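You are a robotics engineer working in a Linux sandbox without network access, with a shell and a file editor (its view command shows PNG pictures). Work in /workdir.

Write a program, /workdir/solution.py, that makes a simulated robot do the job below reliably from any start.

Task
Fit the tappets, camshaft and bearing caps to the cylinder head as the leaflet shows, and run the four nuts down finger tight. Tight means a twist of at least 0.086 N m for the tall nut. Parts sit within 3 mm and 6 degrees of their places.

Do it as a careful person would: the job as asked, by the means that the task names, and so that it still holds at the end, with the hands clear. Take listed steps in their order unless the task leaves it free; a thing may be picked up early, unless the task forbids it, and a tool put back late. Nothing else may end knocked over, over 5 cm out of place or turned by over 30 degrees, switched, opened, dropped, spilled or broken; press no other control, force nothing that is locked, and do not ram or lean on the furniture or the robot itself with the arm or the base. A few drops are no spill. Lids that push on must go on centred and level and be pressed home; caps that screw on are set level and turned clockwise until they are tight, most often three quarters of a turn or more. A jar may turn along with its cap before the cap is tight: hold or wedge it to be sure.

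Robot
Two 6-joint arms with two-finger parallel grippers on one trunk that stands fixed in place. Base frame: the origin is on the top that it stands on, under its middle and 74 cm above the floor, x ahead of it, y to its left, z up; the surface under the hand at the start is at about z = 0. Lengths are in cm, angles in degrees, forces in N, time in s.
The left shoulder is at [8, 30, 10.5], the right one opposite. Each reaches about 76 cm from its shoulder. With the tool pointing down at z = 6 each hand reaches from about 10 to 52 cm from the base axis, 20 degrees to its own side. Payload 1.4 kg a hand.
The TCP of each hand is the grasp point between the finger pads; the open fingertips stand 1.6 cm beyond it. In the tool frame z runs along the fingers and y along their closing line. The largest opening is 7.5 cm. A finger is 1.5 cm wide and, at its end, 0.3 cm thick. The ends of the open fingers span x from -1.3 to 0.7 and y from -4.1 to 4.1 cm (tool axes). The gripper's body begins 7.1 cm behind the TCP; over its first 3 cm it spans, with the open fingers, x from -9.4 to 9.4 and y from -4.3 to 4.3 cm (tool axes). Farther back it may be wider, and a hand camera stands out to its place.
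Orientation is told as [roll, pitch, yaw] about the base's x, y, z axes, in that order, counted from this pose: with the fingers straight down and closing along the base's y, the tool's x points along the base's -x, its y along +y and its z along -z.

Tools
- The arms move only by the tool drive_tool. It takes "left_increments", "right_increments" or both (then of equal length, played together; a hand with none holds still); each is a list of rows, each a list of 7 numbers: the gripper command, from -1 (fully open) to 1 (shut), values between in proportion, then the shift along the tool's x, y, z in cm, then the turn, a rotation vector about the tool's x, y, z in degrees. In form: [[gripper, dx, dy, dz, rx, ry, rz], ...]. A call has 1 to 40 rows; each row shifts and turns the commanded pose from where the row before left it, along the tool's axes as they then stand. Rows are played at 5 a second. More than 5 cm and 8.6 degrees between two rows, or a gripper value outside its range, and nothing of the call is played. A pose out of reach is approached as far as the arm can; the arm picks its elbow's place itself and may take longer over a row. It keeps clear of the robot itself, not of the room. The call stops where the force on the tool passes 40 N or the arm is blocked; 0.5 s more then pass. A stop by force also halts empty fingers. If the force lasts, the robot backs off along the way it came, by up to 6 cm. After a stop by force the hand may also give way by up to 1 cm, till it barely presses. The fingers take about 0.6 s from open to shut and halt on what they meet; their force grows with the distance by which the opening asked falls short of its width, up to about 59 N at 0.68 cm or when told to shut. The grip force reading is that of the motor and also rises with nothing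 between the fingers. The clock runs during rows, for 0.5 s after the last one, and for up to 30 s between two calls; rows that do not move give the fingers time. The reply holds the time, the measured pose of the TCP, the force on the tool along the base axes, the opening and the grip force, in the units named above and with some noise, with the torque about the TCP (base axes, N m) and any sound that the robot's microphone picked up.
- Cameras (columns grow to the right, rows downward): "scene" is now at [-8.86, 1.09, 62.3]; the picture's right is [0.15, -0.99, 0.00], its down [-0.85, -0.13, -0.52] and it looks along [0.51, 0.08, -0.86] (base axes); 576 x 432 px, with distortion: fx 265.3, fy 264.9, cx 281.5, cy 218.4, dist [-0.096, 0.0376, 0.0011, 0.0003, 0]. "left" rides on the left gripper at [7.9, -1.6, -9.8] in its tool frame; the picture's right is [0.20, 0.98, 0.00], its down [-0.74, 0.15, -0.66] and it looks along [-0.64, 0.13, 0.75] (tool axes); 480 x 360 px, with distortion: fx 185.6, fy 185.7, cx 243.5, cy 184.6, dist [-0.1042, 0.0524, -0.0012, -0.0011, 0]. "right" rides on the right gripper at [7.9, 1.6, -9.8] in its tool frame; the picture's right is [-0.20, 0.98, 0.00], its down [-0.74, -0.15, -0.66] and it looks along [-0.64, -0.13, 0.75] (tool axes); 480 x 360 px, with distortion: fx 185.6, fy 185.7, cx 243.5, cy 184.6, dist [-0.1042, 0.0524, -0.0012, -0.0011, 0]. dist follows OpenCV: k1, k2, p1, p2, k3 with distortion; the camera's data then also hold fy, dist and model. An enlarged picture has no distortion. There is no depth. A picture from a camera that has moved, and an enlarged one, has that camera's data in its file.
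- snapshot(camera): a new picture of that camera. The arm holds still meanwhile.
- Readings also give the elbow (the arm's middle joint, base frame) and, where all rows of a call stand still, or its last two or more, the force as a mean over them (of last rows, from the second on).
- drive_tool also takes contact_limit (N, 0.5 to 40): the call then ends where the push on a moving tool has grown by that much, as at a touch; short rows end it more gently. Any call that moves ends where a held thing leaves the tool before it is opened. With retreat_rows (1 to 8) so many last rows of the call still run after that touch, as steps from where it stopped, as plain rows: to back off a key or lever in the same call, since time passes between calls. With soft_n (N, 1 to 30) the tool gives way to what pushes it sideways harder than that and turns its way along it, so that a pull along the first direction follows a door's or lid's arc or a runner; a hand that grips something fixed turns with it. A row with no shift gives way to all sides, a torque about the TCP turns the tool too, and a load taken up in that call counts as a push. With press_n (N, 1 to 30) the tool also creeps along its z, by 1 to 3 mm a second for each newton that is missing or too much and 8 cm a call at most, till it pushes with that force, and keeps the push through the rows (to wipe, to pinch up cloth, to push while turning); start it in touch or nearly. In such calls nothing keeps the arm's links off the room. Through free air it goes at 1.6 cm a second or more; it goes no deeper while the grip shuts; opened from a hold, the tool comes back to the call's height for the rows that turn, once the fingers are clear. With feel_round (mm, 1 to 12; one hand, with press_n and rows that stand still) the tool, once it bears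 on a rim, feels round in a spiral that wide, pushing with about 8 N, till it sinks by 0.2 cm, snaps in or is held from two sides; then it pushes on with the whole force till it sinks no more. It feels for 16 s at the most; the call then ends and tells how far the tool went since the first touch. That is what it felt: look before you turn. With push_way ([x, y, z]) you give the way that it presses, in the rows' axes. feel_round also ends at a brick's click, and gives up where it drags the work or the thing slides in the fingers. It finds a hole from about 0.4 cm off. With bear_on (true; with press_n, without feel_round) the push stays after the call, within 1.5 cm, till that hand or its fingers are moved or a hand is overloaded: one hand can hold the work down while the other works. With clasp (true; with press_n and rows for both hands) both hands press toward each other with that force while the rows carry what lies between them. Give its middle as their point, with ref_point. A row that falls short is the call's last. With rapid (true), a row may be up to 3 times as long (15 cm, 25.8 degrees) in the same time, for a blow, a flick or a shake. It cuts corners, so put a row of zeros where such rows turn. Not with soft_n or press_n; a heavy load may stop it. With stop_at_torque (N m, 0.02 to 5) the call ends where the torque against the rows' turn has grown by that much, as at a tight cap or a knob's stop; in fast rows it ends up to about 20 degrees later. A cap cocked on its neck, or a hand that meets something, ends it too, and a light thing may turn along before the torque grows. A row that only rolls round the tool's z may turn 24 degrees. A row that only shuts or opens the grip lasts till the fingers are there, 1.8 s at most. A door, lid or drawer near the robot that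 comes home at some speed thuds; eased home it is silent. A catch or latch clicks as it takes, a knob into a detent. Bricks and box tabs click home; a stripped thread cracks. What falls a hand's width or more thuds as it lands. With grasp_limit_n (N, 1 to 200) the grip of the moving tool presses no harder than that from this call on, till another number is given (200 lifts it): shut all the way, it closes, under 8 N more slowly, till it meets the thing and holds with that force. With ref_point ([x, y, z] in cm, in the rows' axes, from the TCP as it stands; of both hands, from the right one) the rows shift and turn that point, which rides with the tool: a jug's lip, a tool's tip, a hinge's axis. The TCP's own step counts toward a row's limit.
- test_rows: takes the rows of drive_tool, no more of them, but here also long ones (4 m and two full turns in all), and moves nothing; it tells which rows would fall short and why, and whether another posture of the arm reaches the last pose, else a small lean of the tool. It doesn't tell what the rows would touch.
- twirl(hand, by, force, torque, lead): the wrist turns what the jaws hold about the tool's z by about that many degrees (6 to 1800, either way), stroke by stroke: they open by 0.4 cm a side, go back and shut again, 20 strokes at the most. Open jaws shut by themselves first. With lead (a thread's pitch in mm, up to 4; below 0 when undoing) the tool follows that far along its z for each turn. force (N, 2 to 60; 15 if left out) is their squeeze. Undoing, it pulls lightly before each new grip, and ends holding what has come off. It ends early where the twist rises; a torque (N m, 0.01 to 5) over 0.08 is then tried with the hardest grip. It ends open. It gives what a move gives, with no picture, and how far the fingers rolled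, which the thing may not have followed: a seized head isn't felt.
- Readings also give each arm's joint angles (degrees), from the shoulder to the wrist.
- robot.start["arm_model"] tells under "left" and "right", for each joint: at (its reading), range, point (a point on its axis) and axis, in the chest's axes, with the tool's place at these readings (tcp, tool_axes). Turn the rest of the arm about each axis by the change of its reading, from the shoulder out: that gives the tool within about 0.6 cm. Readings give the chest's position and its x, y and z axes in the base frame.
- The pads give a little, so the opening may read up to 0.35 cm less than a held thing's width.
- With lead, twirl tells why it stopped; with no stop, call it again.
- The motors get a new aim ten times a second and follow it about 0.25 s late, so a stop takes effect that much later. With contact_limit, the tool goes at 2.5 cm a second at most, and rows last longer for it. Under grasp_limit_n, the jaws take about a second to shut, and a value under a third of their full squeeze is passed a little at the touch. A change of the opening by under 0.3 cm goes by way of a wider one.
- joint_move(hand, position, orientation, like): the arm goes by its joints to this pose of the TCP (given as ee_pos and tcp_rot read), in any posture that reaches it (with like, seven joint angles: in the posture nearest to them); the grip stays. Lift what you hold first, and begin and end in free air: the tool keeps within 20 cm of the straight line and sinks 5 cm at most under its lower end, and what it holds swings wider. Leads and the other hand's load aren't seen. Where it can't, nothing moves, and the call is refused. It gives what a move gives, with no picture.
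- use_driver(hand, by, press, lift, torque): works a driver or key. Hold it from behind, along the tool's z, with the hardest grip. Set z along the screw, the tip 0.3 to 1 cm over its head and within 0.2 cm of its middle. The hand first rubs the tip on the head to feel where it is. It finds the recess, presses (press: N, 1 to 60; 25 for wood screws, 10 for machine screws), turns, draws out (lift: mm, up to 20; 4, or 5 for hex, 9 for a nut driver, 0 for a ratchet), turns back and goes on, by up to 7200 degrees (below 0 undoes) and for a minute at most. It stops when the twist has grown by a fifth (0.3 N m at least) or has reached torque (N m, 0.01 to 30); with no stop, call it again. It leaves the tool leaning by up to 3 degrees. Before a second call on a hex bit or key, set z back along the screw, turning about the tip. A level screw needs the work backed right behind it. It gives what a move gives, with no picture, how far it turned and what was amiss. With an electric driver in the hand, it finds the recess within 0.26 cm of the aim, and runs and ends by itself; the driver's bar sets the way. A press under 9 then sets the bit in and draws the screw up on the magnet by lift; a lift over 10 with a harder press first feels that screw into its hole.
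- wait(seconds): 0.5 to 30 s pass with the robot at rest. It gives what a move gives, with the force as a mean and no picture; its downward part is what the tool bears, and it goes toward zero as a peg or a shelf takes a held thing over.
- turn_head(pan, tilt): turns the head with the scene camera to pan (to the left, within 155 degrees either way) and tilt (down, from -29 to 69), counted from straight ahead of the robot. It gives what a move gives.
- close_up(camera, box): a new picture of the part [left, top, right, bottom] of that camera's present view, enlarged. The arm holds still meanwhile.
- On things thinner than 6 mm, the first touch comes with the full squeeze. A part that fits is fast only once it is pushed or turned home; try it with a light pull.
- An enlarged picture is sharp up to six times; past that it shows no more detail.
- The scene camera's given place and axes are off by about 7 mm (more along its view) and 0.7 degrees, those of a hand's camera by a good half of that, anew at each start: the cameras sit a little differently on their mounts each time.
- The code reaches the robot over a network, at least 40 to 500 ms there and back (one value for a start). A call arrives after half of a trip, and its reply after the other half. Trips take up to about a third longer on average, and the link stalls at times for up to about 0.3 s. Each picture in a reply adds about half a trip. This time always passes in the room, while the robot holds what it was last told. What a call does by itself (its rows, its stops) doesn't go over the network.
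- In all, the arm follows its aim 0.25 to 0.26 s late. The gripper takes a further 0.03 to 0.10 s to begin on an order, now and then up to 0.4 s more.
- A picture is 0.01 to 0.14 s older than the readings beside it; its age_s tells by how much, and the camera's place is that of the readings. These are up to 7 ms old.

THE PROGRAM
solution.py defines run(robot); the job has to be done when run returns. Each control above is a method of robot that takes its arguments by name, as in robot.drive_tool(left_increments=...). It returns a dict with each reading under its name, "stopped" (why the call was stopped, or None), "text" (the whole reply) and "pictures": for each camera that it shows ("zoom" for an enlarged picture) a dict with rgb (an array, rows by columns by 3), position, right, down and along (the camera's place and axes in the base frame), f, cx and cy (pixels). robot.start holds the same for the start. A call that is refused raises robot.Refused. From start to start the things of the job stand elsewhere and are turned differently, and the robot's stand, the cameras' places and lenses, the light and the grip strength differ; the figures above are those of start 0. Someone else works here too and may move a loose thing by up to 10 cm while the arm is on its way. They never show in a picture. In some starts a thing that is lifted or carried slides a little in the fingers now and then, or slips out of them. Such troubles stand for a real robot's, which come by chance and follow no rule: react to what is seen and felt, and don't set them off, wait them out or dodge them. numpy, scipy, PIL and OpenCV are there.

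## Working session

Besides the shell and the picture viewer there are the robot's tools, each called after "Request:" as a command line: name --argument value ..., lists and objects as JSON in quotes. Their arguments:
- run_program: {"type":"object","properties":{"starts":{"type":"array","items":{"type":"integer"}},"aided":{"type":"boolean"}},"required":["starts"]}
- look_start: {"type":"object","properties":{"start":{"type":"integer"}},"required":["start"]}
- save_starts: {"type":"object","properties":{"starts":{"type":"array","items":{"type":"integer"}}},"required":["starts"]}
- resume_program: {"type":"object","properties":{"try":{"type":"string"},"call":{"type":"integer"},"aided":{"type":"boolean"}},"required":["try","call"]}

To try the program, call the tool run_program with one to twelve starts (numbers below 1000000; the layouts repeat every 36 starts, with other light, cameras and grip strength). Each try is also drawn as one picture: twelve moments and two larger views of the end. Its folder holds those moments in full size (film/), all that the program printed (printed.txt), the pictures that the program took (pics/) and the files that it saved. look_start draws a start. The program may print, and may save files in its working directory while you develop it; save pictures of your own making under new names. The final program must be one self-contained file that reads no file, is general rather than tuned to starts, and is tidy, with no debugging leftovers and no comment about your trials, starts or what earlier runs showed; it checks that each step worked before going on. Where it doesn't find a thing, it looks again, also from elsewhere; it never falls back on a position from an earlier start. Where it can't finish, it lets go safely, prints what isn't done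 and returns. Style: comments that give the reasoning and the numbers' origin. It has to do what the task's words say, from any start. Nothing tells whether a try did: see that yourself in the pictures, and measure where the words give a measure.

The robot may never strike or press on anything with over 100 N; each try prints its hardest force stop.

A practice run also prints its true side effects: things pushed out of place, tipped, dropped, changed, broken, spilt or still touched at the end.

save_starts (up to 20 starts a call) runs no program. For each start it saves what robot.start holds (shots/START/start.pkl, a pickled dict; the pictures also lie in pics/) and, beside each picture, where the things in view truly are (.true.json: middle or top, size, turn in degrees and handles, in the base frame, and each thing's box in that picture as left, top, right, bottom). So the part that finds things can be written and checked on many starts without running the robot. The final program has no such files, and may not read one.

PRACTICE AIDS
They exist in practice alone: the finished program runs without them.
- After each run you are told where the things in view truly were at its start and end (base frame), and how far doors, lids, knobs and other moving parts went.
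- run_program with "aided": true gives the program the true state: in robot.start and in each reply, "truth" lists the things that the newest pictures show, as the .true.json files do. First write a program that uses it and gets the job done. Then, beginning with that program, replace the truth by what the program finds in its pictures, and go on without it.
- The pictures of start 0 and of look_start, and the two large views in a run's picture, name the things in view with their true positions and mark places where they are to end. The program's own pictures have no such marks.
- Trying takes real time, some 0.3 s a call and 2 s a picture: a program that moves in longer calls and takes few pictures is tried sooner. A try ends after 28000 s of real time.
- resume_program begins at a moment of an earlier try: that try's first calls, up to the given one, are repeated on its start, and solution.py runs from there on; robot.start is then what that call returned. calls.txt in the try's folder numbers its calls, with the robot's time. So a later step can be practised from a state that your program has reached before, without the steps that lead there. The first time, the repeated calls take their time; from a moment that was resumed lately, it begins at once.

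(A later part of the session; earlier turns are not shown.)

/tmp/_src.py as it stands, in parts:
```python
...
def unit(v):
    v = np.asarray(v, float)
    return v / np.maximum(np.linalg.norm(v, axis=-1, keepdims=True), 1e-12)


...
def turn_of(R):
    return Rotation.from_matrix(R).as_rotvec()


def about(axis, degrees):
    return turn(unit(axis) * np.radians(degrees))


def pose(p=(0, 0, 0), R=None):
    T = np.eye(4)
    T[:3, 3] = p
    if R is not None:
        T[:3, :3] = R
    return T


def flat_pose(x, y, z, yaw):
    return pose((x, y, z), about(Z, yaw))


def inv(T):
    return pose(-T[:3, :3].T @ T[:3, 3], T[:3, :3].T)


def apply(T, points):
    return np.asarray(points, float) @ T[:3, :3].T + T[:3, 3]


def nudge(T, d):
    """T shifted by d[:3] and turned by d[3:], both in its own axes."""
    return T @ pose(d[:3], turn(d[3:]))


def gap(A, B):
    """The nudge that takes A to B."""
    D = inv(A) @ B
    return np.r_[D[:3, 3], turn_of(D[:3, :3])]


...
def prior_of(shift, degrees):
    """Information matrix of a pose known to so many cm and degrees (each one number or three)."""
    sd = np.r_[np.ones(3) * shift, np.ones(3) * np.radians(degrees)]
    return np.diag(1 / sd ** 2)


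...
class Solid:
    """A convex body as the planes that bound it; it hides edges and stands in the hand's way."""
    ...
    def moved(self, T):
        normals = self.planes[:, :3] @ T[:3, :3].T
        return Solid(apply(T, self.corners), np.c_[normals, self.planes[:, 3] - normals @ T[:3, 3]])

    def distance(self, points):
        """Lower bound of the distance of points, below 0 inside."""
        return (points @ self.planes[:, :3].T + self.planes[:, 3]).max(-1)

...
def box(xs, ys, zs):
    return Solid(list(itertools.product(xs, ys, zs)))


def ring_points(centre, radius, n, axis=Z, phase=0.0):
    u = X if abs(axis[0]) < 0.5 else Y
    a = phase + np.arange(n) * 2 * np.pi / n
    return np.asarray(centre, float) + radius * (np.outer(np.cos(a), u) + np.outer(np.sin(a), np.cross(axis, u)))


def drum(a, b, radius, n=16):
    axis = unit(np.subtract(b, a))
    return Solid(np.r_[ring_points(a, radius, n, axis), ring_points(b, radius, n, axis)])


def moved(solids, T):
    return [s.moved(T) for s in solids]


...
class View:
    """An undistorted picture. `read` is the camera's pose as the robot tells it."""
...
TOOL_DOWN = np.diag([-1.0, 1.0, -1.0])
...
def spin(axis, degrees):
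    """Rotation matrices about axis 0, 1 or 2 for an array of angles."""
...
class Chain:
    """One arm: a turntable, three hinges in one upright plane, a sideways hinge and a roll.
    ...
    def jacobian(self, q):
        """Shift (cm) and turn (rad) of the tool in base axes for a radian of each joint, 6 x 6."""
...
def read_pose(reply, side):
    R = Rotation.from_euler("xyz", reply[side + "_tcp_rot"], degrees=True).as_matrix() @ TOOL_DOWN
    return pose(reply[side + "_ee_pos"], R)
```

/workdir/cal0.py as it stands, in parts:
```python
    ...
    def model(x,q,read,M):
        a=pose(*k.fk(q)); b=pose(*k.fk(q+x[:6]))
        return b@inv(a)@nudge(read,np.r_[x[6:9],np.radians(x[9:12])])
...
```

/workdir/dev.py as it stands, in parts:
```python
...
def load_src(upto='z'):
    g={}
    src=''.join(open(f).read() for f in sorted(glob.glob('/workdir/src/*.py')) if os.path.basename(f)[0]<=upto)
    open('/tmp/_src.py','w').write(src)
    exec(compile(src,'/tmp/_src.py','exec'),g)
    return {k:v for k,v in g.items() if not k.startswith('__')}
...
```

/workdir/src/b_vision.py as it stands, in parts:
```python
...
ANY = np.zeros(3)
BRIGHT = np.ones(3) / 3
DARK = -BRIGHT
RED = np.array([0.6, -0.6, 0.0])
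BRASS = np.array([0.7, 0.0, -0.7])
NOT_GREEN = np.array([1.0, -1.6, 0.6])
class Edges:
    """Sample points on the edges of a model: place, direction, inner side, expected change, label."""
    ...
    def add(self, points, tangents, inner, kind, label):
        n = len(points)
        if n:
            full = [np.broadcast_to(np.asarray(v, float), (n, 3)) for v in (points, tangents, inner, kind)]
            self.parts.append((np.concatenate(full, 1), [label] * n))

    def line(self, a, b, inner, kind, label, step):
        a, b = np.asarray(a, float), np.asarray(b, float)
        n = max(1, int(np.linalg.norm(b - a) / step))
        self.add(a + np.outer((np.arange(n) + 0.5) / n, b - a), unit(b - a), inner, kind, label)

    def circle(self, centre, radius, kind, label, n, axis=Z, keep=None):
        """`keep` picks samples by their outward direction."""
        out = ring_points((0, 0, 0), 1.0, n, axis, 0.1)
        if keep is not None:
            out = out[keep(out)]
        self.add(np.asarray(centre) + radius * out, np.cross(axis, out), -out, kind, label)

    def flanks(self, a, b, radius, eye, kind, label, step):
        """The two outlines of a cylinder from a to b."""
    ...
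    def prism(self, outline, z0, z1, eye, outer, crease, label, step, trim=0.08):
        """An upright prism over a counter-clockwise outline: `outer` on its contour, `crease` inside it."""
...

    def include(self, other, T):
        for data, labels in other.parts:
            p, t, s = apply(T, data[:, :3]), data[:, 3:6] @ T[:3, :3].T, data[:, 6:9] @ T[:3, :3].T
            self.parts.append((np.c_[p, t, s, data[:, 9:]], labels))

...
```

View /workdir/v/a.png

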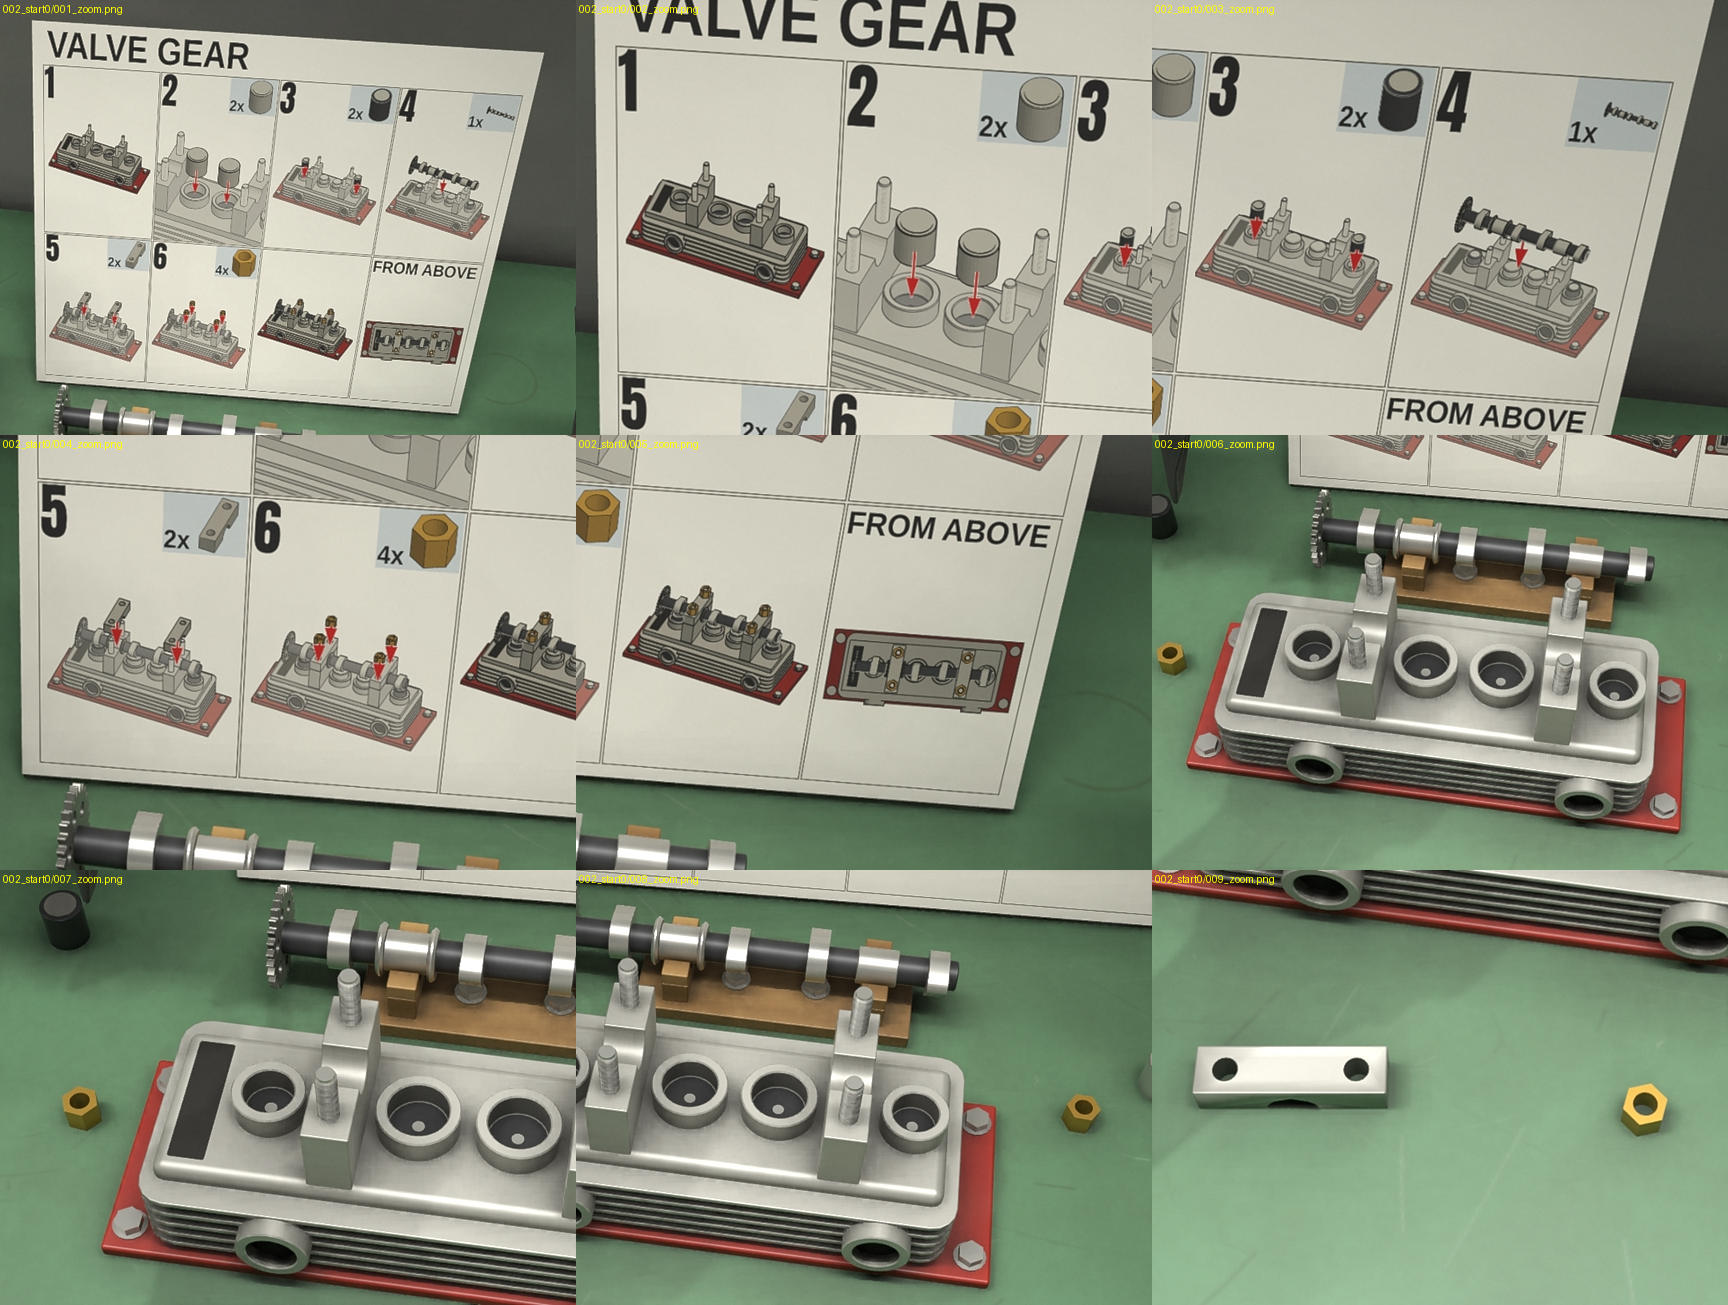

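```bash
cd /workdir && cat runs/004_start0/pics/004_zoom.json; echo; cat > src/c_models.py <<'EOF'


# ---------------------------------------------------------------- the things, as measured in close-ups (cm)

DECK, RIM, TOWER_TOP, STUD_TOP = 6.0, 7.3, 9.92, 12.98  # heights on the head above the mat
TOWER_Y, STUD_X, STUD_RADIUS = 6.0, 2.8, 0.495
BORES = {-9.6: 1.24, -2.4: 1.495, 2.4: 1.495, 9.6: 1.24}  # place along the head: radius
REST = pose((13.0, -1.0, 3.7))  # where the wooden rest holds the camshaft, in the head's axes


class Head:
    """Origin on the mat between the middle bores, y toward the black slot, the ports toward -x."""

    def __init__(self):
        self.solids = [box((-5.5, 5.5), (-11.2, 14.0), (0, 5.0)), box((-4.4, 4.4), (-12.3, 15.1), (0, 5.0))]
        for y in (-TOWER_Y, TOWER_Y):
            self.solids.append(box((-4.08, 4.08), (y - 1.07, y + 1.07), (5, TOWER_TOP - 1.16)))
            for s in (-1, 1):
                self.solids.append(box((s * 1.16, s * 4.08), (y - 1.07, y + 1.07), (5, TOWER_TOP)))
                self.solids.append(drum((s * STUD_X, y, TOWER_TOP), (s * STUD_X, y, STUD_TOP), STUD_RADIUS))
        # What also stands in a hand's way: deck, plate with its bolts, ports and the rings round the bores.
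        self.bulk = self.solids[2:] + [box((-5.6, 5.6), (-12.4, 15.2), (0, 5.1)),
                                       box((-4.9, 4.9), (-11.8, 14.6), (0, DECK)),
                                       box((-6, 6), (-15, 17.5), (0, 1.3))]
        self.bulk += [box((-7.0, 0), (y - 2, y + 2), (0, 5.1)) for y in (-7.2, 7.2)]
        self.bulk += [drum((0, y, DECK), (0, y, RIM), r + 0.52) for y, r in BORES.items()]

    def edges(self, eye):
        e = Edges()
        e.prism([(-5.99, -15), (5.99, -15), (5.99, 17.49), (-5.99, 17.49)], 0.13, 0.63, eye, RED, None, "plate", 0.63, 0.3)
        for s in (-1, 1):
            e.line((s * 5.58, -10.4, 5.01), (s * 5.58, 13.2, 5.01), -s * X, ANY, "body", 0.63)
        for y in (-12.39, 15.2):
            e.line((-3.6, y, 5.01), (3.6, y, 5.01), -y * Y, ANY, "body", 0.63)
        e.prism([(-3.48, 12.11), (3.48, 12.11), (3.48, 13.88), (-3.48, 13.88)], DECK, DECK + 0.01, eye,
                DARK, DARK, "slot", 0.37, 0.15)
        for y, r in BORES.items():
            e.circle((0, y, RIM), r, DARK, f"bore {y}", 32)
            e.circle((0, y, RIM), r + 0.5, ANY, "boss", 24)
        for y, s in itertools.product((-TOWER_Y, TOWER_Y), (-1, 1)):
            top = [(s * x, y + w, TOWER_TOP) for x, w in ((1.16, -1.07), (4.08, -1.07), (4.08, 1.07), (1.16, 1.07))]
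            for i, corner in enumerate(top):
                e.line(corner, top[i - 1], X, ANY, "tower", 0.37)
            for corner in top[1:3]:
                e.line((*corner[:2], DECK + 0.3), corner, X, ANY, "tower", 0.47)
            foot = np.array([s * STUD_X, y, 0])
            e.flanks(foot + (TOWER_TOP + 0.2) * Z, foot + (STUD_TOP - 0.2) * Z, STUD_RADIUS, eye, ANY, "stud", 0.31)
            e.circle(foot + STUD_TOP * Z, 0.4, ANY, "stud top", 12)
        return e


class Tappet:
    """Origin in the middle of its foot, z up."""

    height = 2.6

    def __init__(self, name, radius, disc):
        self.name, self.radius, self.disc = name, radius, disc
        self.solids = [drum((0, 0, 0), (0, 0, self.height), radius)]
        self.outline = NOT_GREEN

    def edges(self, eye):
        e = Edges()
        e.flanks(0.2 * Z, (self.height - 0.2) * Z, self.radius, eye, self.outline, "flank", 0.15)
        for z, seen in ((0.0, eye[2] < 0), (self.height, eye[2] > self.height)):
            def facing(out):
                return out @ eye > self.radius
            e.circle(z * Z, self.radius, self.outline, "end", 40, keep=lambda out: facing(out) != seen)
            if seen:
                e.circle(z * Z, self.radius, ANY, "end crease", 30, keep=facing)
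        if eye[2] > self.height:
            e.circle(self.height * Z, self.disc, ANY, "disc", 30)
        return e


class Nut:
    """Origin in the middle of its foot, z up, two flats facing y."""

    name, height, across, hole = "nut", 1.4, 1.7, 0.5

    def __init__(self):
        self.corners = ring_points((0, 0, 0), self.across / np.sqrt(3), 6)
        self.solids = [Solid(np.r_[self.corners, self.corners + self.height * Z])]

    def edges(self, eye):
        e = Edges()
        e.prism(self.corners[:, :2], 0, self.height, eye, BRASS, ANY, "hex", 0.12)
        if not 0 <= eye[2] <= self.height:
            e.circle(self.height * (eye[2] > 0) * Z, self.hole, ANY, "hole", 20)
        return e


class Cap:
    """Origin in the middle of its foot, z up, x through both holes."""

    name, height, length, width, hole, arch = "cap", 1.8, 8.2, 2.2, 0.56, 1.16

    def __init__(self):
        self.solids = [box((-self.length / 2, self.length / 2), (-self.width / 2, self.width / 2), (0, self.height))]
        self.outline = NOT_GREEN

    def edges(self, eye):
        a, b = self.length / 2, self.width / 2
        e = Edges()
        e.prism([(-a, -b), (a, -b), (a, b), (-a, b)], 0, self.height, eye, self.outline, ANY, "block", 0.23)
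        e.drop(lambda p: (np.abs(p[:, 0]) < self.arch + 0.1) & (p[:, 2] < 0.1))
        if abs(eye[1]) > b:
            e.circle((0, np.sign(eye[1]) * b, 0), self.arch, ANY, "arch", 36, Y, keep=lambda out: out[:, 2] > 0.1)
        if not 0 <= eye[2] <= self.height:
            for x in (-STUD_X, STUD_X):
                e.circle((x, 0, self.height * (eye[2] > 0)), self.hole, ANY, "hole", 20)
        return e


class Camshaft:
    """Origin on its axis midway between the journals, y toward the sprocket, the noses up to either side."""

    name = "camshaft"
    shaft, journal, collar, heel, sprocket = 0.85, 1.1, 1.45, 1.3, 2.75  # radii
    tail, wheel0, wheel1, half_journal, half_lobe, collar_width = -10.8, 13.0, 13.5, 1.2, 0.6, 0.4
    nose, nose_out, nose_tilt = 0.7, 1.15, 45.0  # the nose's radius, its middle's distance, its angle from upright
    lobes = {-9.6: -1, -2.4: 1, 2.4: -1, 9.6: 1}  # place: the side that the nose points to

    def __init__(self):
        j, c = self.half_journal, self.collar_width
        self.drums = [(y - j, y + j, self.journal, "journal") for y in (-TOWER_Y, TOWER_Y)]
        self.drums += [(y, y + c, self.collar, "collar") for y in (TOWER_Y - j - c, TOWER_Y + j)]
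        self.solids = [drum(a * Y, b * Y, r) for a, b, r, _ in self.drums]
        self.solids += [drum(self.tail * Y, self.wheel0 * Y, self.shaft), drum(self.wheel0 * Y, self.wheel1 * Y, self.sprocket)]
        self.out = ring_points((0, 0, 0), 1.0, 36, Y)
        for y in self.lobes:
            self.solids.append(Solid(np.r_[self.profile(y, self.out[::2]) - self.half_lobe * Y,
                                           self.profile(y, self.out[::2]) + self.half_lobe * Y]))
        self.outline = NOT_GREEN

    def profile(self, y, out):
        """The points of a lobe that lie farthest in the given directions."""
        nose = self.nose_out * about(Y, self.lobes[y] * self.nose_tilt) @ Z
        return y * Y + np.where((out @ nose + self.nose > self.heel)[:, None], nose + self.nose * out, self.heel * out)

    def edges(self, eye):
        e = Edges()
        e.flanks(self.tail * Y, self.wheel0 * Y, self.shaft, eye, self.outline, "shaft", 0.25)
        for a, b, r, label in self.drums:
            e.flanks((a + 0.1) * Y, (b - 0.1) * Y, r, eye, self.outline, label, 0.2)
            for y in (a, b):
                e.circle(y * Y, r, ANY, label + " end", 20, Y, keep=lambda out: out @ eye > r)
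        for y in self.lobes:
            points = self.profile(y, self.out)
            facing = ((eye - points) * self.out).sum(1) > 0
            for end in (-self.half_lobe, self.half_lobe):
                seen = facing | ((eye[1] - y - end) * end > 0)
                e.add(points[seen] + end * Y, np.cross(Y, self.out[seen]), -self.out[seen], ANY, "lobe end")
            for i in np.flatnonzero(facing != np.roll(facing, 1)):
                a, b = (((eye - points[k]) @ self.out[k]) for k in (i, i - 1))
                out = unit(self.out[i] * abs(b) + self.out[i - 1] * abs(a))
                p = self.profile(y, out[None])[0]
                e.line(p - 0.5 * Y, p + 0.5 * Y, -out, self.outline, "lobe", 0.14)
        e.circle((self.wheel0 if eye[1] < self.wheel0 else self.wheel1) * Y, self.sprocket - 0.2, self.outline, "sprocket", 30, Y)
        return e


def rest_solids():
    """The wooden rest in the head's axes: a bolted board and two blocks with cheeks."""
    solids = [box((-3.2, 3.2), (-8, 8), (-3.7, -2.3))]
    for y in (-TOWER_Y, TOWER_Y):
        solids.append(box((-2.3, 2.3), (y - 0.7, y + 0.7), (-3.7, -1.15)))
        solids += [box((s * 1.2, s * 2.3), (y - 0.7, y + 0.7), (-3.7, 0.6)) for s in (-1, 1)]
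    return moved(solids, REST)


class Leaflet:
    """An A-frame card. Origin under its middle, the printed side toward -x."""

    width, depth, height = 42.0, 19.3, 26.5

    def __init__(self):
        w, d = self.width / 2, self.depth / 2
        self.solids = [Solid([(x, y, z) for y in (-w, w) for x, z in ((-d, 0), (d, 0), (0, self.height))])]

    def edges(self, eye):
        w, d = self.width / 2, self.depth / 2
        e = Edges()
        e.line((-d, -w, 0), (-d, w, 0), Z, BRIGHT, "foot", 1.0)
        e.line((0, -w, self.height), (0, w, self.height), -Z, BRIGHT, "ridge", 1.0)
        for s in (-1, 1):
            e.line((-d, s * w, 0), (0, s * w, self.height), -s * Y, BRIGHT, "side", 0.7)
        return e


FINGER_TIP, FINGER_FRONT = 1.525, 0.624
# Cross-sections of a finger in the tool's axes: z, x of its slanting back edge, thickness.
FINGER = np.array([(FINGER_TIP, -0.55, 0.29), (-1.0, -2.7, 0.75), (-3.0, -4.6, 1.55), (-5.0, -7.5, 2.6), (-6.7, -9.4, 2.7)])


class Fingers:
    """Both fingers at an opening, in the tool's axes."""

    def __init__(self, opening):
        self.half = opening / 2
        self.solids = []
        self.screens = [Solid([(x, s * (self.half + y), z) for z, back, thick in FINGER[i:i + 2]
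                               for x in (back, FINGER_FRONT) for y in (0, thick)])
                        for s in (-1, 1) for i in range(len(FINGER) - 1)]

    def edges(self, eye):
        e = Edges()
        for s in (-1, 1):
            def stretch(a, b, inner, start, end, n):
                a, b = (np.array([x, s * (self.half + y), z]) for x, y, z in (a, b))
                e.add(a + np.linspace(start, end, n)[:, None] * (b - a), unit(b - a), inner, DARK, "finger")
            stretch((FINGER_FRONT, 0.29, 1.5), (FINGER_FRONT, 0.618, -0.3), -s * Y, 0.2, 0.9, 10)
            stretch((FINGER_FRONT, 0.407, -0.3), (FINGER_FRONT, 2.175, -4.5), -s * Y, 0.25, 0.8, 16)
            stretch((FINGER_FRONT, 0.1, FINGER_TIP), (FINGER_FRONT, 0.25, FINGER_TIP), -Z, 0.2, 0.8, 3)
            if s * eye[1] < self.half - 0.3:
                stretch((-0.5, 0.006, 1.6), (-2.7, 0.046, -1.0), X, 0.15, 0.9, 12)
                stretch((0.7, 0.006, FINGER_TIP), (-0.5, 0.006, FINGER_TIP), -Z, 0.2, 0.7, 5)
        return e
EOF
python3 - <<'EOF'
s=open('/workdir/src/b_vision.py').read()
s=s.replace('''    def include(self, other, T):''','''    def drop(self, unwanted):
        for i, (data, labels) in enumerate(self.parts):
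            keep = ~unwanted(data[:, :3])
            self.parts[i] = (data[keep], labels[:keep.sum()])

    def include(self, other, T):''')
open('/workdir/src/b_vision.py','w').write(s)
EOF
python3 fing2.py
```

```text
{"position": [22.3, -3.27, 27.55], "right": [0.1828, 0.9576, 0.2229], "down": [0.6031, -0.2883, 0.7438], "along": [0.7765, -0.0015, -0.6302], "f": 351.9, "cx": 246.4, "cy": 347.5, "age_s": 0.083}
{'ax': (0.598, 0.04), 'ay': (0.288, 0.01), 'az': (1.502, 0.04), 'ky': (0.616, 0.01), 'k2': (0.402, 0.02), 'ey': (2.178, 0.02), 'bx': (-0.499, 0.05), 'cx': (-2.715, 0.06), 'iy': (0.006, 0.0), 'cy': (0.044, 0.0)}
[ 0.    0.04 -0.01 -0.04  0.01  0.04] [0.34 0.26 0.38 0.18 0.17 0.14]
[ 0.07 -0.28  0.26  0.    0.    0.01] [-0.31  0.28 -0.12 -0.    0.01  0.01]
[0.93 0.93 0.74 0.39 0.38 0.32]
outer11 211 0.86 0.06 0.33
outer21 259 0.85 -0.02 0.25
back1 214 0.83 -0.06 0.45
tip1 95 0.88 0.15 0.34
end1 67 0.87 -0.16 0.38
outer10 800 0.83 -0.0 0.07
outer20 1280 0.84 -0.01 0.06
back0 960 0.84 -0.0 0.12
tip0 400 0.82 -0.01 0.1
end0 240 0.82 0.04 0.13
left kinematic [-0.   -0.36  0.25 -0.   -0.01  0.  ]
right kinematic [-0.32  0.2   0.17  0.   -0.   -0.  ]
```

```bash
cd /workdir && cat > src/e_arm.py <<'EOF'


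# ---------------------------------------------------------------- the arm: its bulk and its motion

class Trouble(Exception):
    """A step did not work out; whoever catches it looks again and tries anew."""


def finger_balls():
    """Balls (x, y, z, radius) that fill one finger, y counted from its inner face."""
    balls, z = [], FINGER_TIP - 0.15
    while z > FINGER[-1, 0]:
        back, thick = (np.interp(-z, -FINGER[:, 0], FINGER[:, i]) for i in (1, 2))
        r, step = thick / 2, max(0.4, 0.55 * thick)
        xs = np.linspace(back + r, FINGER_FRONT - r, 2 + int((FINGER_FRONT - back - thick) / step))
        balls += [(x, r, z, r) for x in xs]
        z -= step
    return np.array(balls)


FINGER_BALLS = finger_balls()
# The gripper's plate and motor, and the camera on its stalk, from the robot's description.
HAND_BALLS = np.array([(x, y, -8.7, 2.0) for x in (-7.6, -5.3, -3, -0.7) for y in (-2.6, 0, 2.6)]
                      + [(-4.4, 0, z, 3.4) for z in (-11.5, -14, -16.6)]
                      + [(x, 0, -12, 1.8) for x in (0.5, 3, 5.5)])
CAMERA_RADIUS, LINK_RADIUS = 2.4, 3.8


def balls_of(model, step=0.45):
    """Points (x, y, z, 0) spread over the edges of a model's solids."""
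    points = []
    for solid in model.solids:
        for face in ConvexHull(solid.corners).simplices:
            for a, b in itertools.combinations(solid.corners[face], 2):
                points += list(np.linspace(a, b, 2 + int(np.linalg.norm(b - a) / step)))
    points = np.array(points)
    points = points[np.unique(np.floor(points / step), axis=0, return_index=True)[1]]
    return np.c_[points, np.zeros(len(points))]


def clearance(centres, radii, solids, enough=3.0):
    """For each row of balls the least gap to the solids and the mat, counted up to `enough`."""
    flat = centres.reshape(-1, 3)
    radii = np.broadcast_to(radii, centres.shape[:-1]).ravel()
    gaps = np.minimum(flat[:, 2] - radii, enough)
    rise = flat[:, 2] - radii - enough
    order = np.argsort(rise)
    for solid in solids:
        low, high = solid.corners.min(0), solid.corners.max(0)
        near = order[:np.searchsorted(rise, high[2], sorter=order)]
        for axis in (1, 0):
            near = near[np.abs(flat[near, axis] - (low[axis] + high[axis]) / 2)
                        < (high[axis] - low[axis]) / 2 + radii[near] + enough]
        if len(near):
            outside = np.linalg.norm(np.maximum(np.maximum(low - flat[near], flat[near] - high), 0), axis=1)
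            inside = solid.distance(flat[near])
            gaps[near] = np.minimum(gaps[near], np.where(outside > 0, np.maximum(outside, inside), inside) - radii[near])
    return gaps.reshape(centres.shape[:-1]).min(-1)


def line_of(a, b, step=1.5):
    """Postures from a to b, without a, about `step` cm apart at the hand."""
    n = 1 + int(np.abs((b - a) * LEVERS).sum() / step)
    return np.linspace(a, b, n + 1)[1:]


LEVERS = np.radians([40, 35, 30, 22, 17, 10])  # cm that the hand's far parts move for a degree of each joint
FRICTION = np.array([0.22, 0.62, 0.5, 0.3, 0.38, 0.35])  # degrees by which each joint trails its command
STIFFNESS = np.array([80, 80, 80, 10, 10, 10]) * 100 * np.pi / 180  # N cm for a degree off the command
WIDEST = 7.5


class Arm:
    """One arm. Postures are in motor degrees; tool poses are true ones, as far as the calibration knows."""

    def __init__(self, robot, side):
        self.robot, self.side = robot, side
        self.chain = Chain(robot.start, side)
        self.note(robot.start)
        self.aim = self.q.copy()  # the commanded posture, which the robot keeps but does not tell
        self.asked = WIDEST
        self.told_mount = inv(read_pose(robot.start, side)) @ View(robot.start["pictures"][side]).read
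        self.mount = self.told_mount
        self.errors = np.zeros(10)  # six joint offsets and the give of four joints under the hand's weight
        self.load = None  # the balls of a held thing, in the tool's axes
        self.weight, self.weight_at = 0.0, np.zeros(3)

    def note(self, reply):
        self.q = self.chain.solve(read_pose(reply, self.side))
        self.opening = reply[self.side + "_opening"]
        self.force = np.array(reply[self.side + "_contact_force"])
        self.moment = np.array(reply[self.side + "_moment"])

    def bent(self, q, errors=None):
        """The true joint angles at motor angles q."""
        errors = self.errors if errors is None else errors
        joints, R = self.chain.frame(q)
        hand = joints[..., 3, :] + 6 * R[..., 2]
        hinge = spin(2, q[..., 0])[..., 1]
        axes = np.stack([hinge, hinge, hinge, (R @ spin(2, -q[..., 5]))[..., 0]], -2)
        levers = (np.cross(hand[..., None, :] - joints, -Z) * axes).sum(-1)
        true = q + errors[:6]
        true[..., 1:5] += errors[6:] * levers
        return true

    def tool(self, q=None):
        return self.chain.tool(self.bent(self.q if q is None else q))

    def posture(self, T):
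        q = true = self.chain.solve(T)
        for _ in range(2):
            q = true - (self.bent(q) - q)
        return q

    def balls(self, q, opening, load=None):
        """Centres (postures x balls x 3) and radii of the balls that fill the hand and the arm."""
        fingers = [FINGER_BALLS * [1, s, 1, 1] + [0, s * opening / 2, 0, 0] for s in (-1, 1)]
        own = np.concatenate(fingers + [HAND_BALLS, [np.r_[self.mount[:3, 3], CAMERA_RADIUS]]]
                             + ([] if load is None else [load]))
        joints, R = self.chain.frame(self.bent(np.atleast_2d(q)))
        hand = joints[:, 3:] + (own[:, :3] + self.chain.reach) @ R.transpose(0, 2, 1)
        links = [np.linspace(joints[:, i], joints[:, i + 1], n, axis=1) for i, n in ((0, 6), (1, 7), (2, 2))]
        centres = np.concatenate([hand] + links, 1)
        return centres, np.r_[own[:, 3], np.full(centres.shape[1] - len(own), LINK_RADIUS)]

    def gaps(self, q, solids, opening=None, load=None):
        return clearance(*self.balls(q, self.opening if opening is None else opening, load), solids)

    def solids(self):
        """This arm as others have to see it."""
        joints, _ = self.chain.frame(self.bent(self.q))
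        T = self.tool()
        links = [drum(a - 3 * unit(b - a), b + 3 * unit(b - a), 4.5, 8) for a, b in zip(joints, joints[1:])]
        hand = [box((-9.4, 1), (-6.5, 6.5), (-19, -5)), drum(self.mount[:3, 3] + X, (0, 0, -12), 2.6, 8)]
        return links + moved(hand + Fingers(self.opening).screens, T)

    def give(self, q, force, point=(0, 0, 0)):
        """Degrees by which the command must lead q for a point of the tool to bear with that force (N)."""
        arm = self.chain.tool(q)[:3, :3] @ np.asarray(point, float)
        return self.chain.jacobian(q).T @ np.r_[force, np.cross(arm, force)] / STIFFNESS

    def command(self, q):
        """The command that holds the arm at q with its load."""
        return q + self.give(q, self.weight * Z, self.weight_at) if self.weight else q

    def drive(self, aims, openings=None, step=3.0, **options):
        """Play commanded postures, in rows of at most `step` cm. Tells whether the robot stopped early."""
        path, asked = [self.aim], []
        for i, aim in enumerate(aims):
            aim = np.clip(aim, self.chain.limits[:, 0] + 0.2, self.chain.limits[:, 1] - 0.2)
            self.asked = self.asked if openings is None else openings[i]
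            for n in itertools.count(1):
                part = np.linspace(path[-1], aim, n + 1)
                T = self.chain.tool(part)
                d = np.array([gap(a, b) for a, b in zip(T, T[1:])])
                if np.linalg.norm(d[:, :3], axis=1).max() < step and np.linalg.norm(d[:, 3:], axis=1).max() < np.radians(8.4):
                    break
            path += list(part[1:])
            asked += [self.asked] * n
        T = self.chain.tool(np.array(path))
        rows = [[1 - 2 * w / WIDEST, *d[:3], *np.degrees(d[3:])] for w, d in zip(asked, map(gap, T, T[1:]))]
        for first in range(0, len(rows), 40):
            chunk = np.array(rows[first:first + 40]).tolist()
            reply = self.robot.drive_tool(**{self.side + "_increments": chunk}, **options)
            self.note(reply)
            self.aim = path[first + len(chunk)]
            if reply["stopped"] or "out of reach" in reply["text"]:
                self.aim = self.command(self.q)  # after a stop the command lies about where the tool is
                return True
        return False

    def glide(self, postures, step=3.0, **options):
        """Move along postures; each joint's command leads by its friction, so that it arrives."""
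        aims, before, lead = [], self.q, self.aim - self.command(self.q)
        for q in postures:
            lead = np.where(np.abs(q - before) > 0.12, FRICTION * np.sign(q - before), 0.5 * lead)
            aims.append(self.command(q) + np.clip(lead, -FRICTION, FRICTION))
            before = q
        return self.drive(aims, step=step, **options)

    def straight(self, T, step=1.5, **options):
        """Move the tool in a straight line to T."""
        start = self.tool()
        d = gap(start, T)
        n = 1 + int(max(np.linalg.norm(d[:3]) / step, np.degrees(np.linalg.norm(d[3:])) / 6))
        postures = self.posture(np.array([nudge(start, d * (i + 1) / n) for i in range(n)]))
        if np.isnan(postures).any():
            raise Trouble("a straight move leaves the arm's reach")
        return self.glide(postures, step=2 * step, **options)

    def settle(self, T, tolerance=0.06, tries=4):
        """Come to rest at T in free air. A dying shake frees each joint from its friction."""
        q = self.posture(T)
        if np.isnan(q).any():
            raise Trouble("a pose is out of the arm's reach")
        for _ in range(tries):
            rest = self.command(q)
            self.drive([rest + (-1) ** i * FRICTION * (2 - 0.17 * i) for i in range(8)] + [rest])
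            # The arm now stands at its command, so a difference is an error in what we hold the command to be.
            off = self.q - q
            self.aim = self.aim + np.where(np.abs(off) > FRICTION, 0.9, 0.4) * off
            miss = self.tool()[:3, 3] - T[:3, 3]
            if np.linalg.norm(miss * [1, 1, 0.4]) < tolerance:
                break

    def grip(self, opening, rows=4, **options):
        self.drive([self.aim] * rows, [opening] * rows, **options)

    def route(self, goal, solids, margin=1.5):
        """Corner postures of a free way to the goal, or None. Near its ends it may be as tight as they are."""
        start, rng = self.q, np.random.default_rng(0)
        ends = self.gaps(np.array([start, goal]), solids, load=self.load)

        def free(corners):
            q = np.concatenate([line_of(a, b) for a, b in zip([start] + corners, corners)])
            far = [np.abs((q - end) * LEVERS).sum(1) for end in (start, goal)]
            need = np.minimum(margin, np.minimum(ends[0] + 0.1 * far[0], ends[1] + 0.1 * far[1]) - 0.25)
            return all((self.gaps(q[i::3], solids, load=self.load) >= need[i::3]).all() for i in range(min(3, len(q))))

        if free([goal]):
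            return [goal]
        # Detours: two postures along the way, raised at the shoulder and otherwise varied.
        for spread in (0.5, 1.0, 2.0):
            share = np.sort(rng.choice([0, 0, 0.3, 0.5, 0.7, 1, 1], (150, 2)), axis=1)[..., None]
            change = rng.normal(0, spread, (150, 1, 6)) * [3, 6, 10, 12, 6, 12] - [0, 12 * spread, 0, 0, 0, 0]
            vias = start + share * (goal - start) + change + rng.normal(0, 3 * spread, (150, 2, 6))
            vias = np.clip(vias, self.chain.limits[:, 0] + 4, self.chain.limits[:, 1] - 4)
            vias = vias[self.gaps(vias.reshape(-1, 6), solids, load=self.load).reshape(-1, 2).min(1) > margin]
            ways = [[a, b, goal] for a, b in vias]
            ways.sort(key=lambda way: np.linalg.norm(np.diff([start] + way, axis=0) * LEVERS, axis=1).sum())
            for way in ways:
                if free(way):
                    return way
        return None

    def travel(self, goal, solids, margin=1.5, step=3.5):
        way = self.route(goal, solids, margin)
        if way is None:
            raise Trouble(f"no free way for the {self.side} arm")
        if self.glide(way, step):
            raise Trouble(f"the {self.side} arm was stopped on its way")
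EOF
cat > src/f_eyes.py <<'EOF'


# ---------------------------------------------------------------- cameras and calibration

class Eye:
    """A camera, on an arm or (without one) on the pole. Its views carry `pose`, where it truly was."""

    def __init__(self, robot, name, arm=None):
        self.robot, self.name, self.arm = robot, name, arm
        picture = robot.start["pictures"][name]
        self.size = np.array(picture["rgb"].shape[1::-1], float)
        self.f, self.c = picture["f"], np.array([picture["cx"], picture["cy"]])
        self.bulge = picture["dist"][:2]
        self.error = np.eye(4)  # the pole camera's true place in its told axes
        self.read = View(picture).read

    def where(self):
        return self.arm.tool() @ self.arm.mount if self.arm else self.read @ self.error

    def develop(self, picture):
        view = View(picture)
        self.read, view.eye = view.read, self
        if self.arm:
            view.q = self.arm.q = self.arm.chain.solve(view.read @ inv(self.arm.told_mount))
            view.fingers = moved(Fingers(self.arm.opening).screens, inv(self.arm.mount))
        else:
            view.fingers = []
        view.pose = self.where()
        return view

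    def snapshot(self):
        return self.develop(self.robot.snapshot(camera=self.name)["pictures"][self.name])

    def pixels(self, points, camera=None):
        """Where points show in the plain picture, and which of them lie in it."""
        q = apply(inv(self.where() if camera is None else camera), points)
        xy = q[..., :2] / np.maximum(q[..., 2:], 1e-3)
        r2 = np.minimum((xy ** 2).sum(-1, keepdims=True), 1.5)
        pixels = self.c + self.f * xy * (1 + self.bulge[0] * r2 + self.bulge[1] * r2 ** 2)
        return pixels, (q[..., 2] > 2) & ((pixels > 0) & (pixels < self.size)).all(-1)

    def zoom(self, points, margin=0.0, widest=1.0):
        """A close-up of the points with `margin` cm round them, at most that share of the picture wide."""
        points = np.atleast_2d(points)
        pixels, shown = self.pixels(points)
        if not shown.any():
            raise Trouble(f"the {self.name} camera does not face what it should look at")
        low, high = pixels[shown].min(0), pixels[shown].max(0)
        pad = 2 * margin * self.f / np.linalg.norm(points[shown].mean(0) - self.where()[:3, 3])
        size = self.size * np.clip(((high - low + pad) / self.size).max(), 1 / 6, widest)
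        corner = np.clip((low + high - size) / 2, 0, self.size - size)
        frame = [int(round(v)) for v in (*corner, *(corner + size))]
        return self.develop(self.robot.close_up(camera=self.name, box=frame)["pictures"]["zoom"])


def adjoint(T):
    """Takes a nudge in the axes of T to the same nudge in the axes that T is given in."""
    A = np.zeros((6, 6))
    A[:3, :3] = A[3:, 3:] = T[:3, :3]
    A[:3, 3:] = np.cross(T[:3, 3], T[:3, :3].T).T
    return A


def loosened(info, T, shift, degrees):
    """What is known of a model at T in a camera's axes, if that camera is itself unsure by so much."""
    A = adjoint(inv(T))
    return np.linalg.inv(np.linalg.inv(info + 1e-3 * np.eye(6)) + A @ np.linalg.inv(prior_of(shift, degrees)) @ A.T)


class Calibration:
    """Joint errors, camera mounts and the head's place, solved together from all sightings so far."""

    # How far each unknown may be off at first, from the robot's description (cm, degrees, degrees per cm).
    ARM = np.r_[[2.0] * 5, 3.5, 0.02, 0.02, 0.05, 0.05, [0.35] * 3, [0.35] * 3]
    POLE = np.r_[0.6, 0.6, 1.0, [0.6] * 3]

    def __init__(self, eyes, head):
        self.eyes, self.first_head, self.head = eyes, head, head
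        self.spans = {"left": slice(0, 16), "right": slice(16, 32), "scene": slice(32, 38)}
        self.scale = np.r_[self.ARM, self.ARM, self.POLE, 3.0, 3.0, 5.0]
        self.x = np.zeros(len(self.scale))
        self.sightings = {name: [] for name in eyes}

    def add(self, view, fit, of_head=True):
        """A fit of the head or, in a hand's camera, of that hand's fingers."""
        slack = (0.02, 0.05) if not of_head else (0.06, 0.2) if view.eye.arm else (0.1, 0.1)
        weight = np.linalg.cholesky(loosened(fit.info, fit.T, *slack)).T
        self.sightings[view.eye.name].append((view.q if view.eye.arm else view.read, inv(fit.T), weight, of_head))

    def unpack(self, x, name):
        """A camera's joint errors and mount, and the head's pose."""
        values = x * self.scale
        own, arm = values[self.spans[name]], self.eyes[name].arm
        mount = nudge(arm.told_mount if arm else np.eye(4), np.r_[own[-6:-3], np.radians(own[-3:])])
        return own[:-6], mount, self.first_head @ flat_pose(values[-3], values[-2], 0, values[-1])

    def misses(self, x, name):
        errors, mount, head = self.unpack(x, name)
        arm = self.eyes[name].arm
        at, seen, weight, of_head = (np.array(column) for column in zip(*self.sightings[name]))
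        carrier = arm.chain.tool(arm.bent(at, errors)) if arm else at
        D = seen @ np.where(of_head[:, None, None], np.linalg.inv(carrier @ mount) @ head, inv(mount))
        return np.einsum("nij,nj->ni", weight, np.c_[D[:, :3, 3], turn_of(D[:, :3, :3])])

    def solve(self):
        n = len(self.x)
        for _ in range(5):
            A, b = np.eye(n), -self.x
            for name in (name for name in self.eyes if self.sightings[name]):
                miss = self.misses(self.x, name)
                trust = 1 / (1 + (miss ** 2).sum(1) / 30)  # a sighting that disagrees with the rest counts less
                J = np.zeros(miss.shape + (n,))
                for i in np.r_[self.spans[name], n - 3:n]:
                    J[..., i] = (self.misses(self.x + 1e-4 * np.eye(n)[i], name) - miss) / 1e-4
                A += np.einsum("s,sij,sik->jk", trust, J, J)
                b = b - np.einsum("s,sij,si->j", trust, J, miss)
            self.x = self.x + np.linalg.solve(A, b)
        for name, eye in self.eyes.items():
            errors, mount, self.head = self.unpack(self.x, name)
            if eye.arm:
                eye.arm.errors, eye.arm.mount = errors, mount
            else:
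                eye.error = mount
EOF
cat > t2.py <<'EOF'
from dev import *
G=load_src('f'); globals().update(G)
print(len(FINGER_BALLS),len(HAND_BALLS),[len(balls_of(m)) for m in (Nut(),Cap(),Tappet('a',1.45,1.2),Camshaft())],len(balls_of(Camshaft(),1.0)))
class R: start=pickle.load(open('shots/0/start.pkl','rb'))
a=Arm(R,'right'); sol=moved(Head().bulk+rest_solids(),flat_pose(31,5.3,0,0))
g=a.posture(pose((30,3,12),about(Z,50)@about(Y,-10)@TOOL_DOWN)); print(g,a.gaps(g,sol))
t=time.time(); print(a.route(a.posture(pose((27,-1,17),about(Z,50)@about(Y,-20)@TOOL_DOWN)),sol),time.time()-t)
t=time.time(); print(a.route(a.posture(pose((18,10,4),about(Z,70)@TOOL_DOWN)),sol),time.time()-t)
t=time.time(); a.gaps(np.tile(g,(500,1)),sol); print(time.time()-t)
print(a.give(g,-10*Z))
EOF
python3 t2.py
```

```text
78 18 [56, 178, 173, 1448] 290
[53.84 31.99 63.76 74.27 90.67  3.78] [0.13]
[array([54.28, 10.77, 82.41, 66.87, 91.46,  4.02])] 0.004523277282714844
[array([50.98, 27.25, 56.5 , 76.46, 95.28, 15.6 ]), array([70.6 , 32.38, 55.96, 79.71, 94.77, 15.74]), array([72.99, 45.86, 59.9 , 74.24, 90.  ,  2.99])] 0.1304636001586914
0.03375577926635742
[ 0.    2.78  1.78 -0.09  0.05  0.  ]
```

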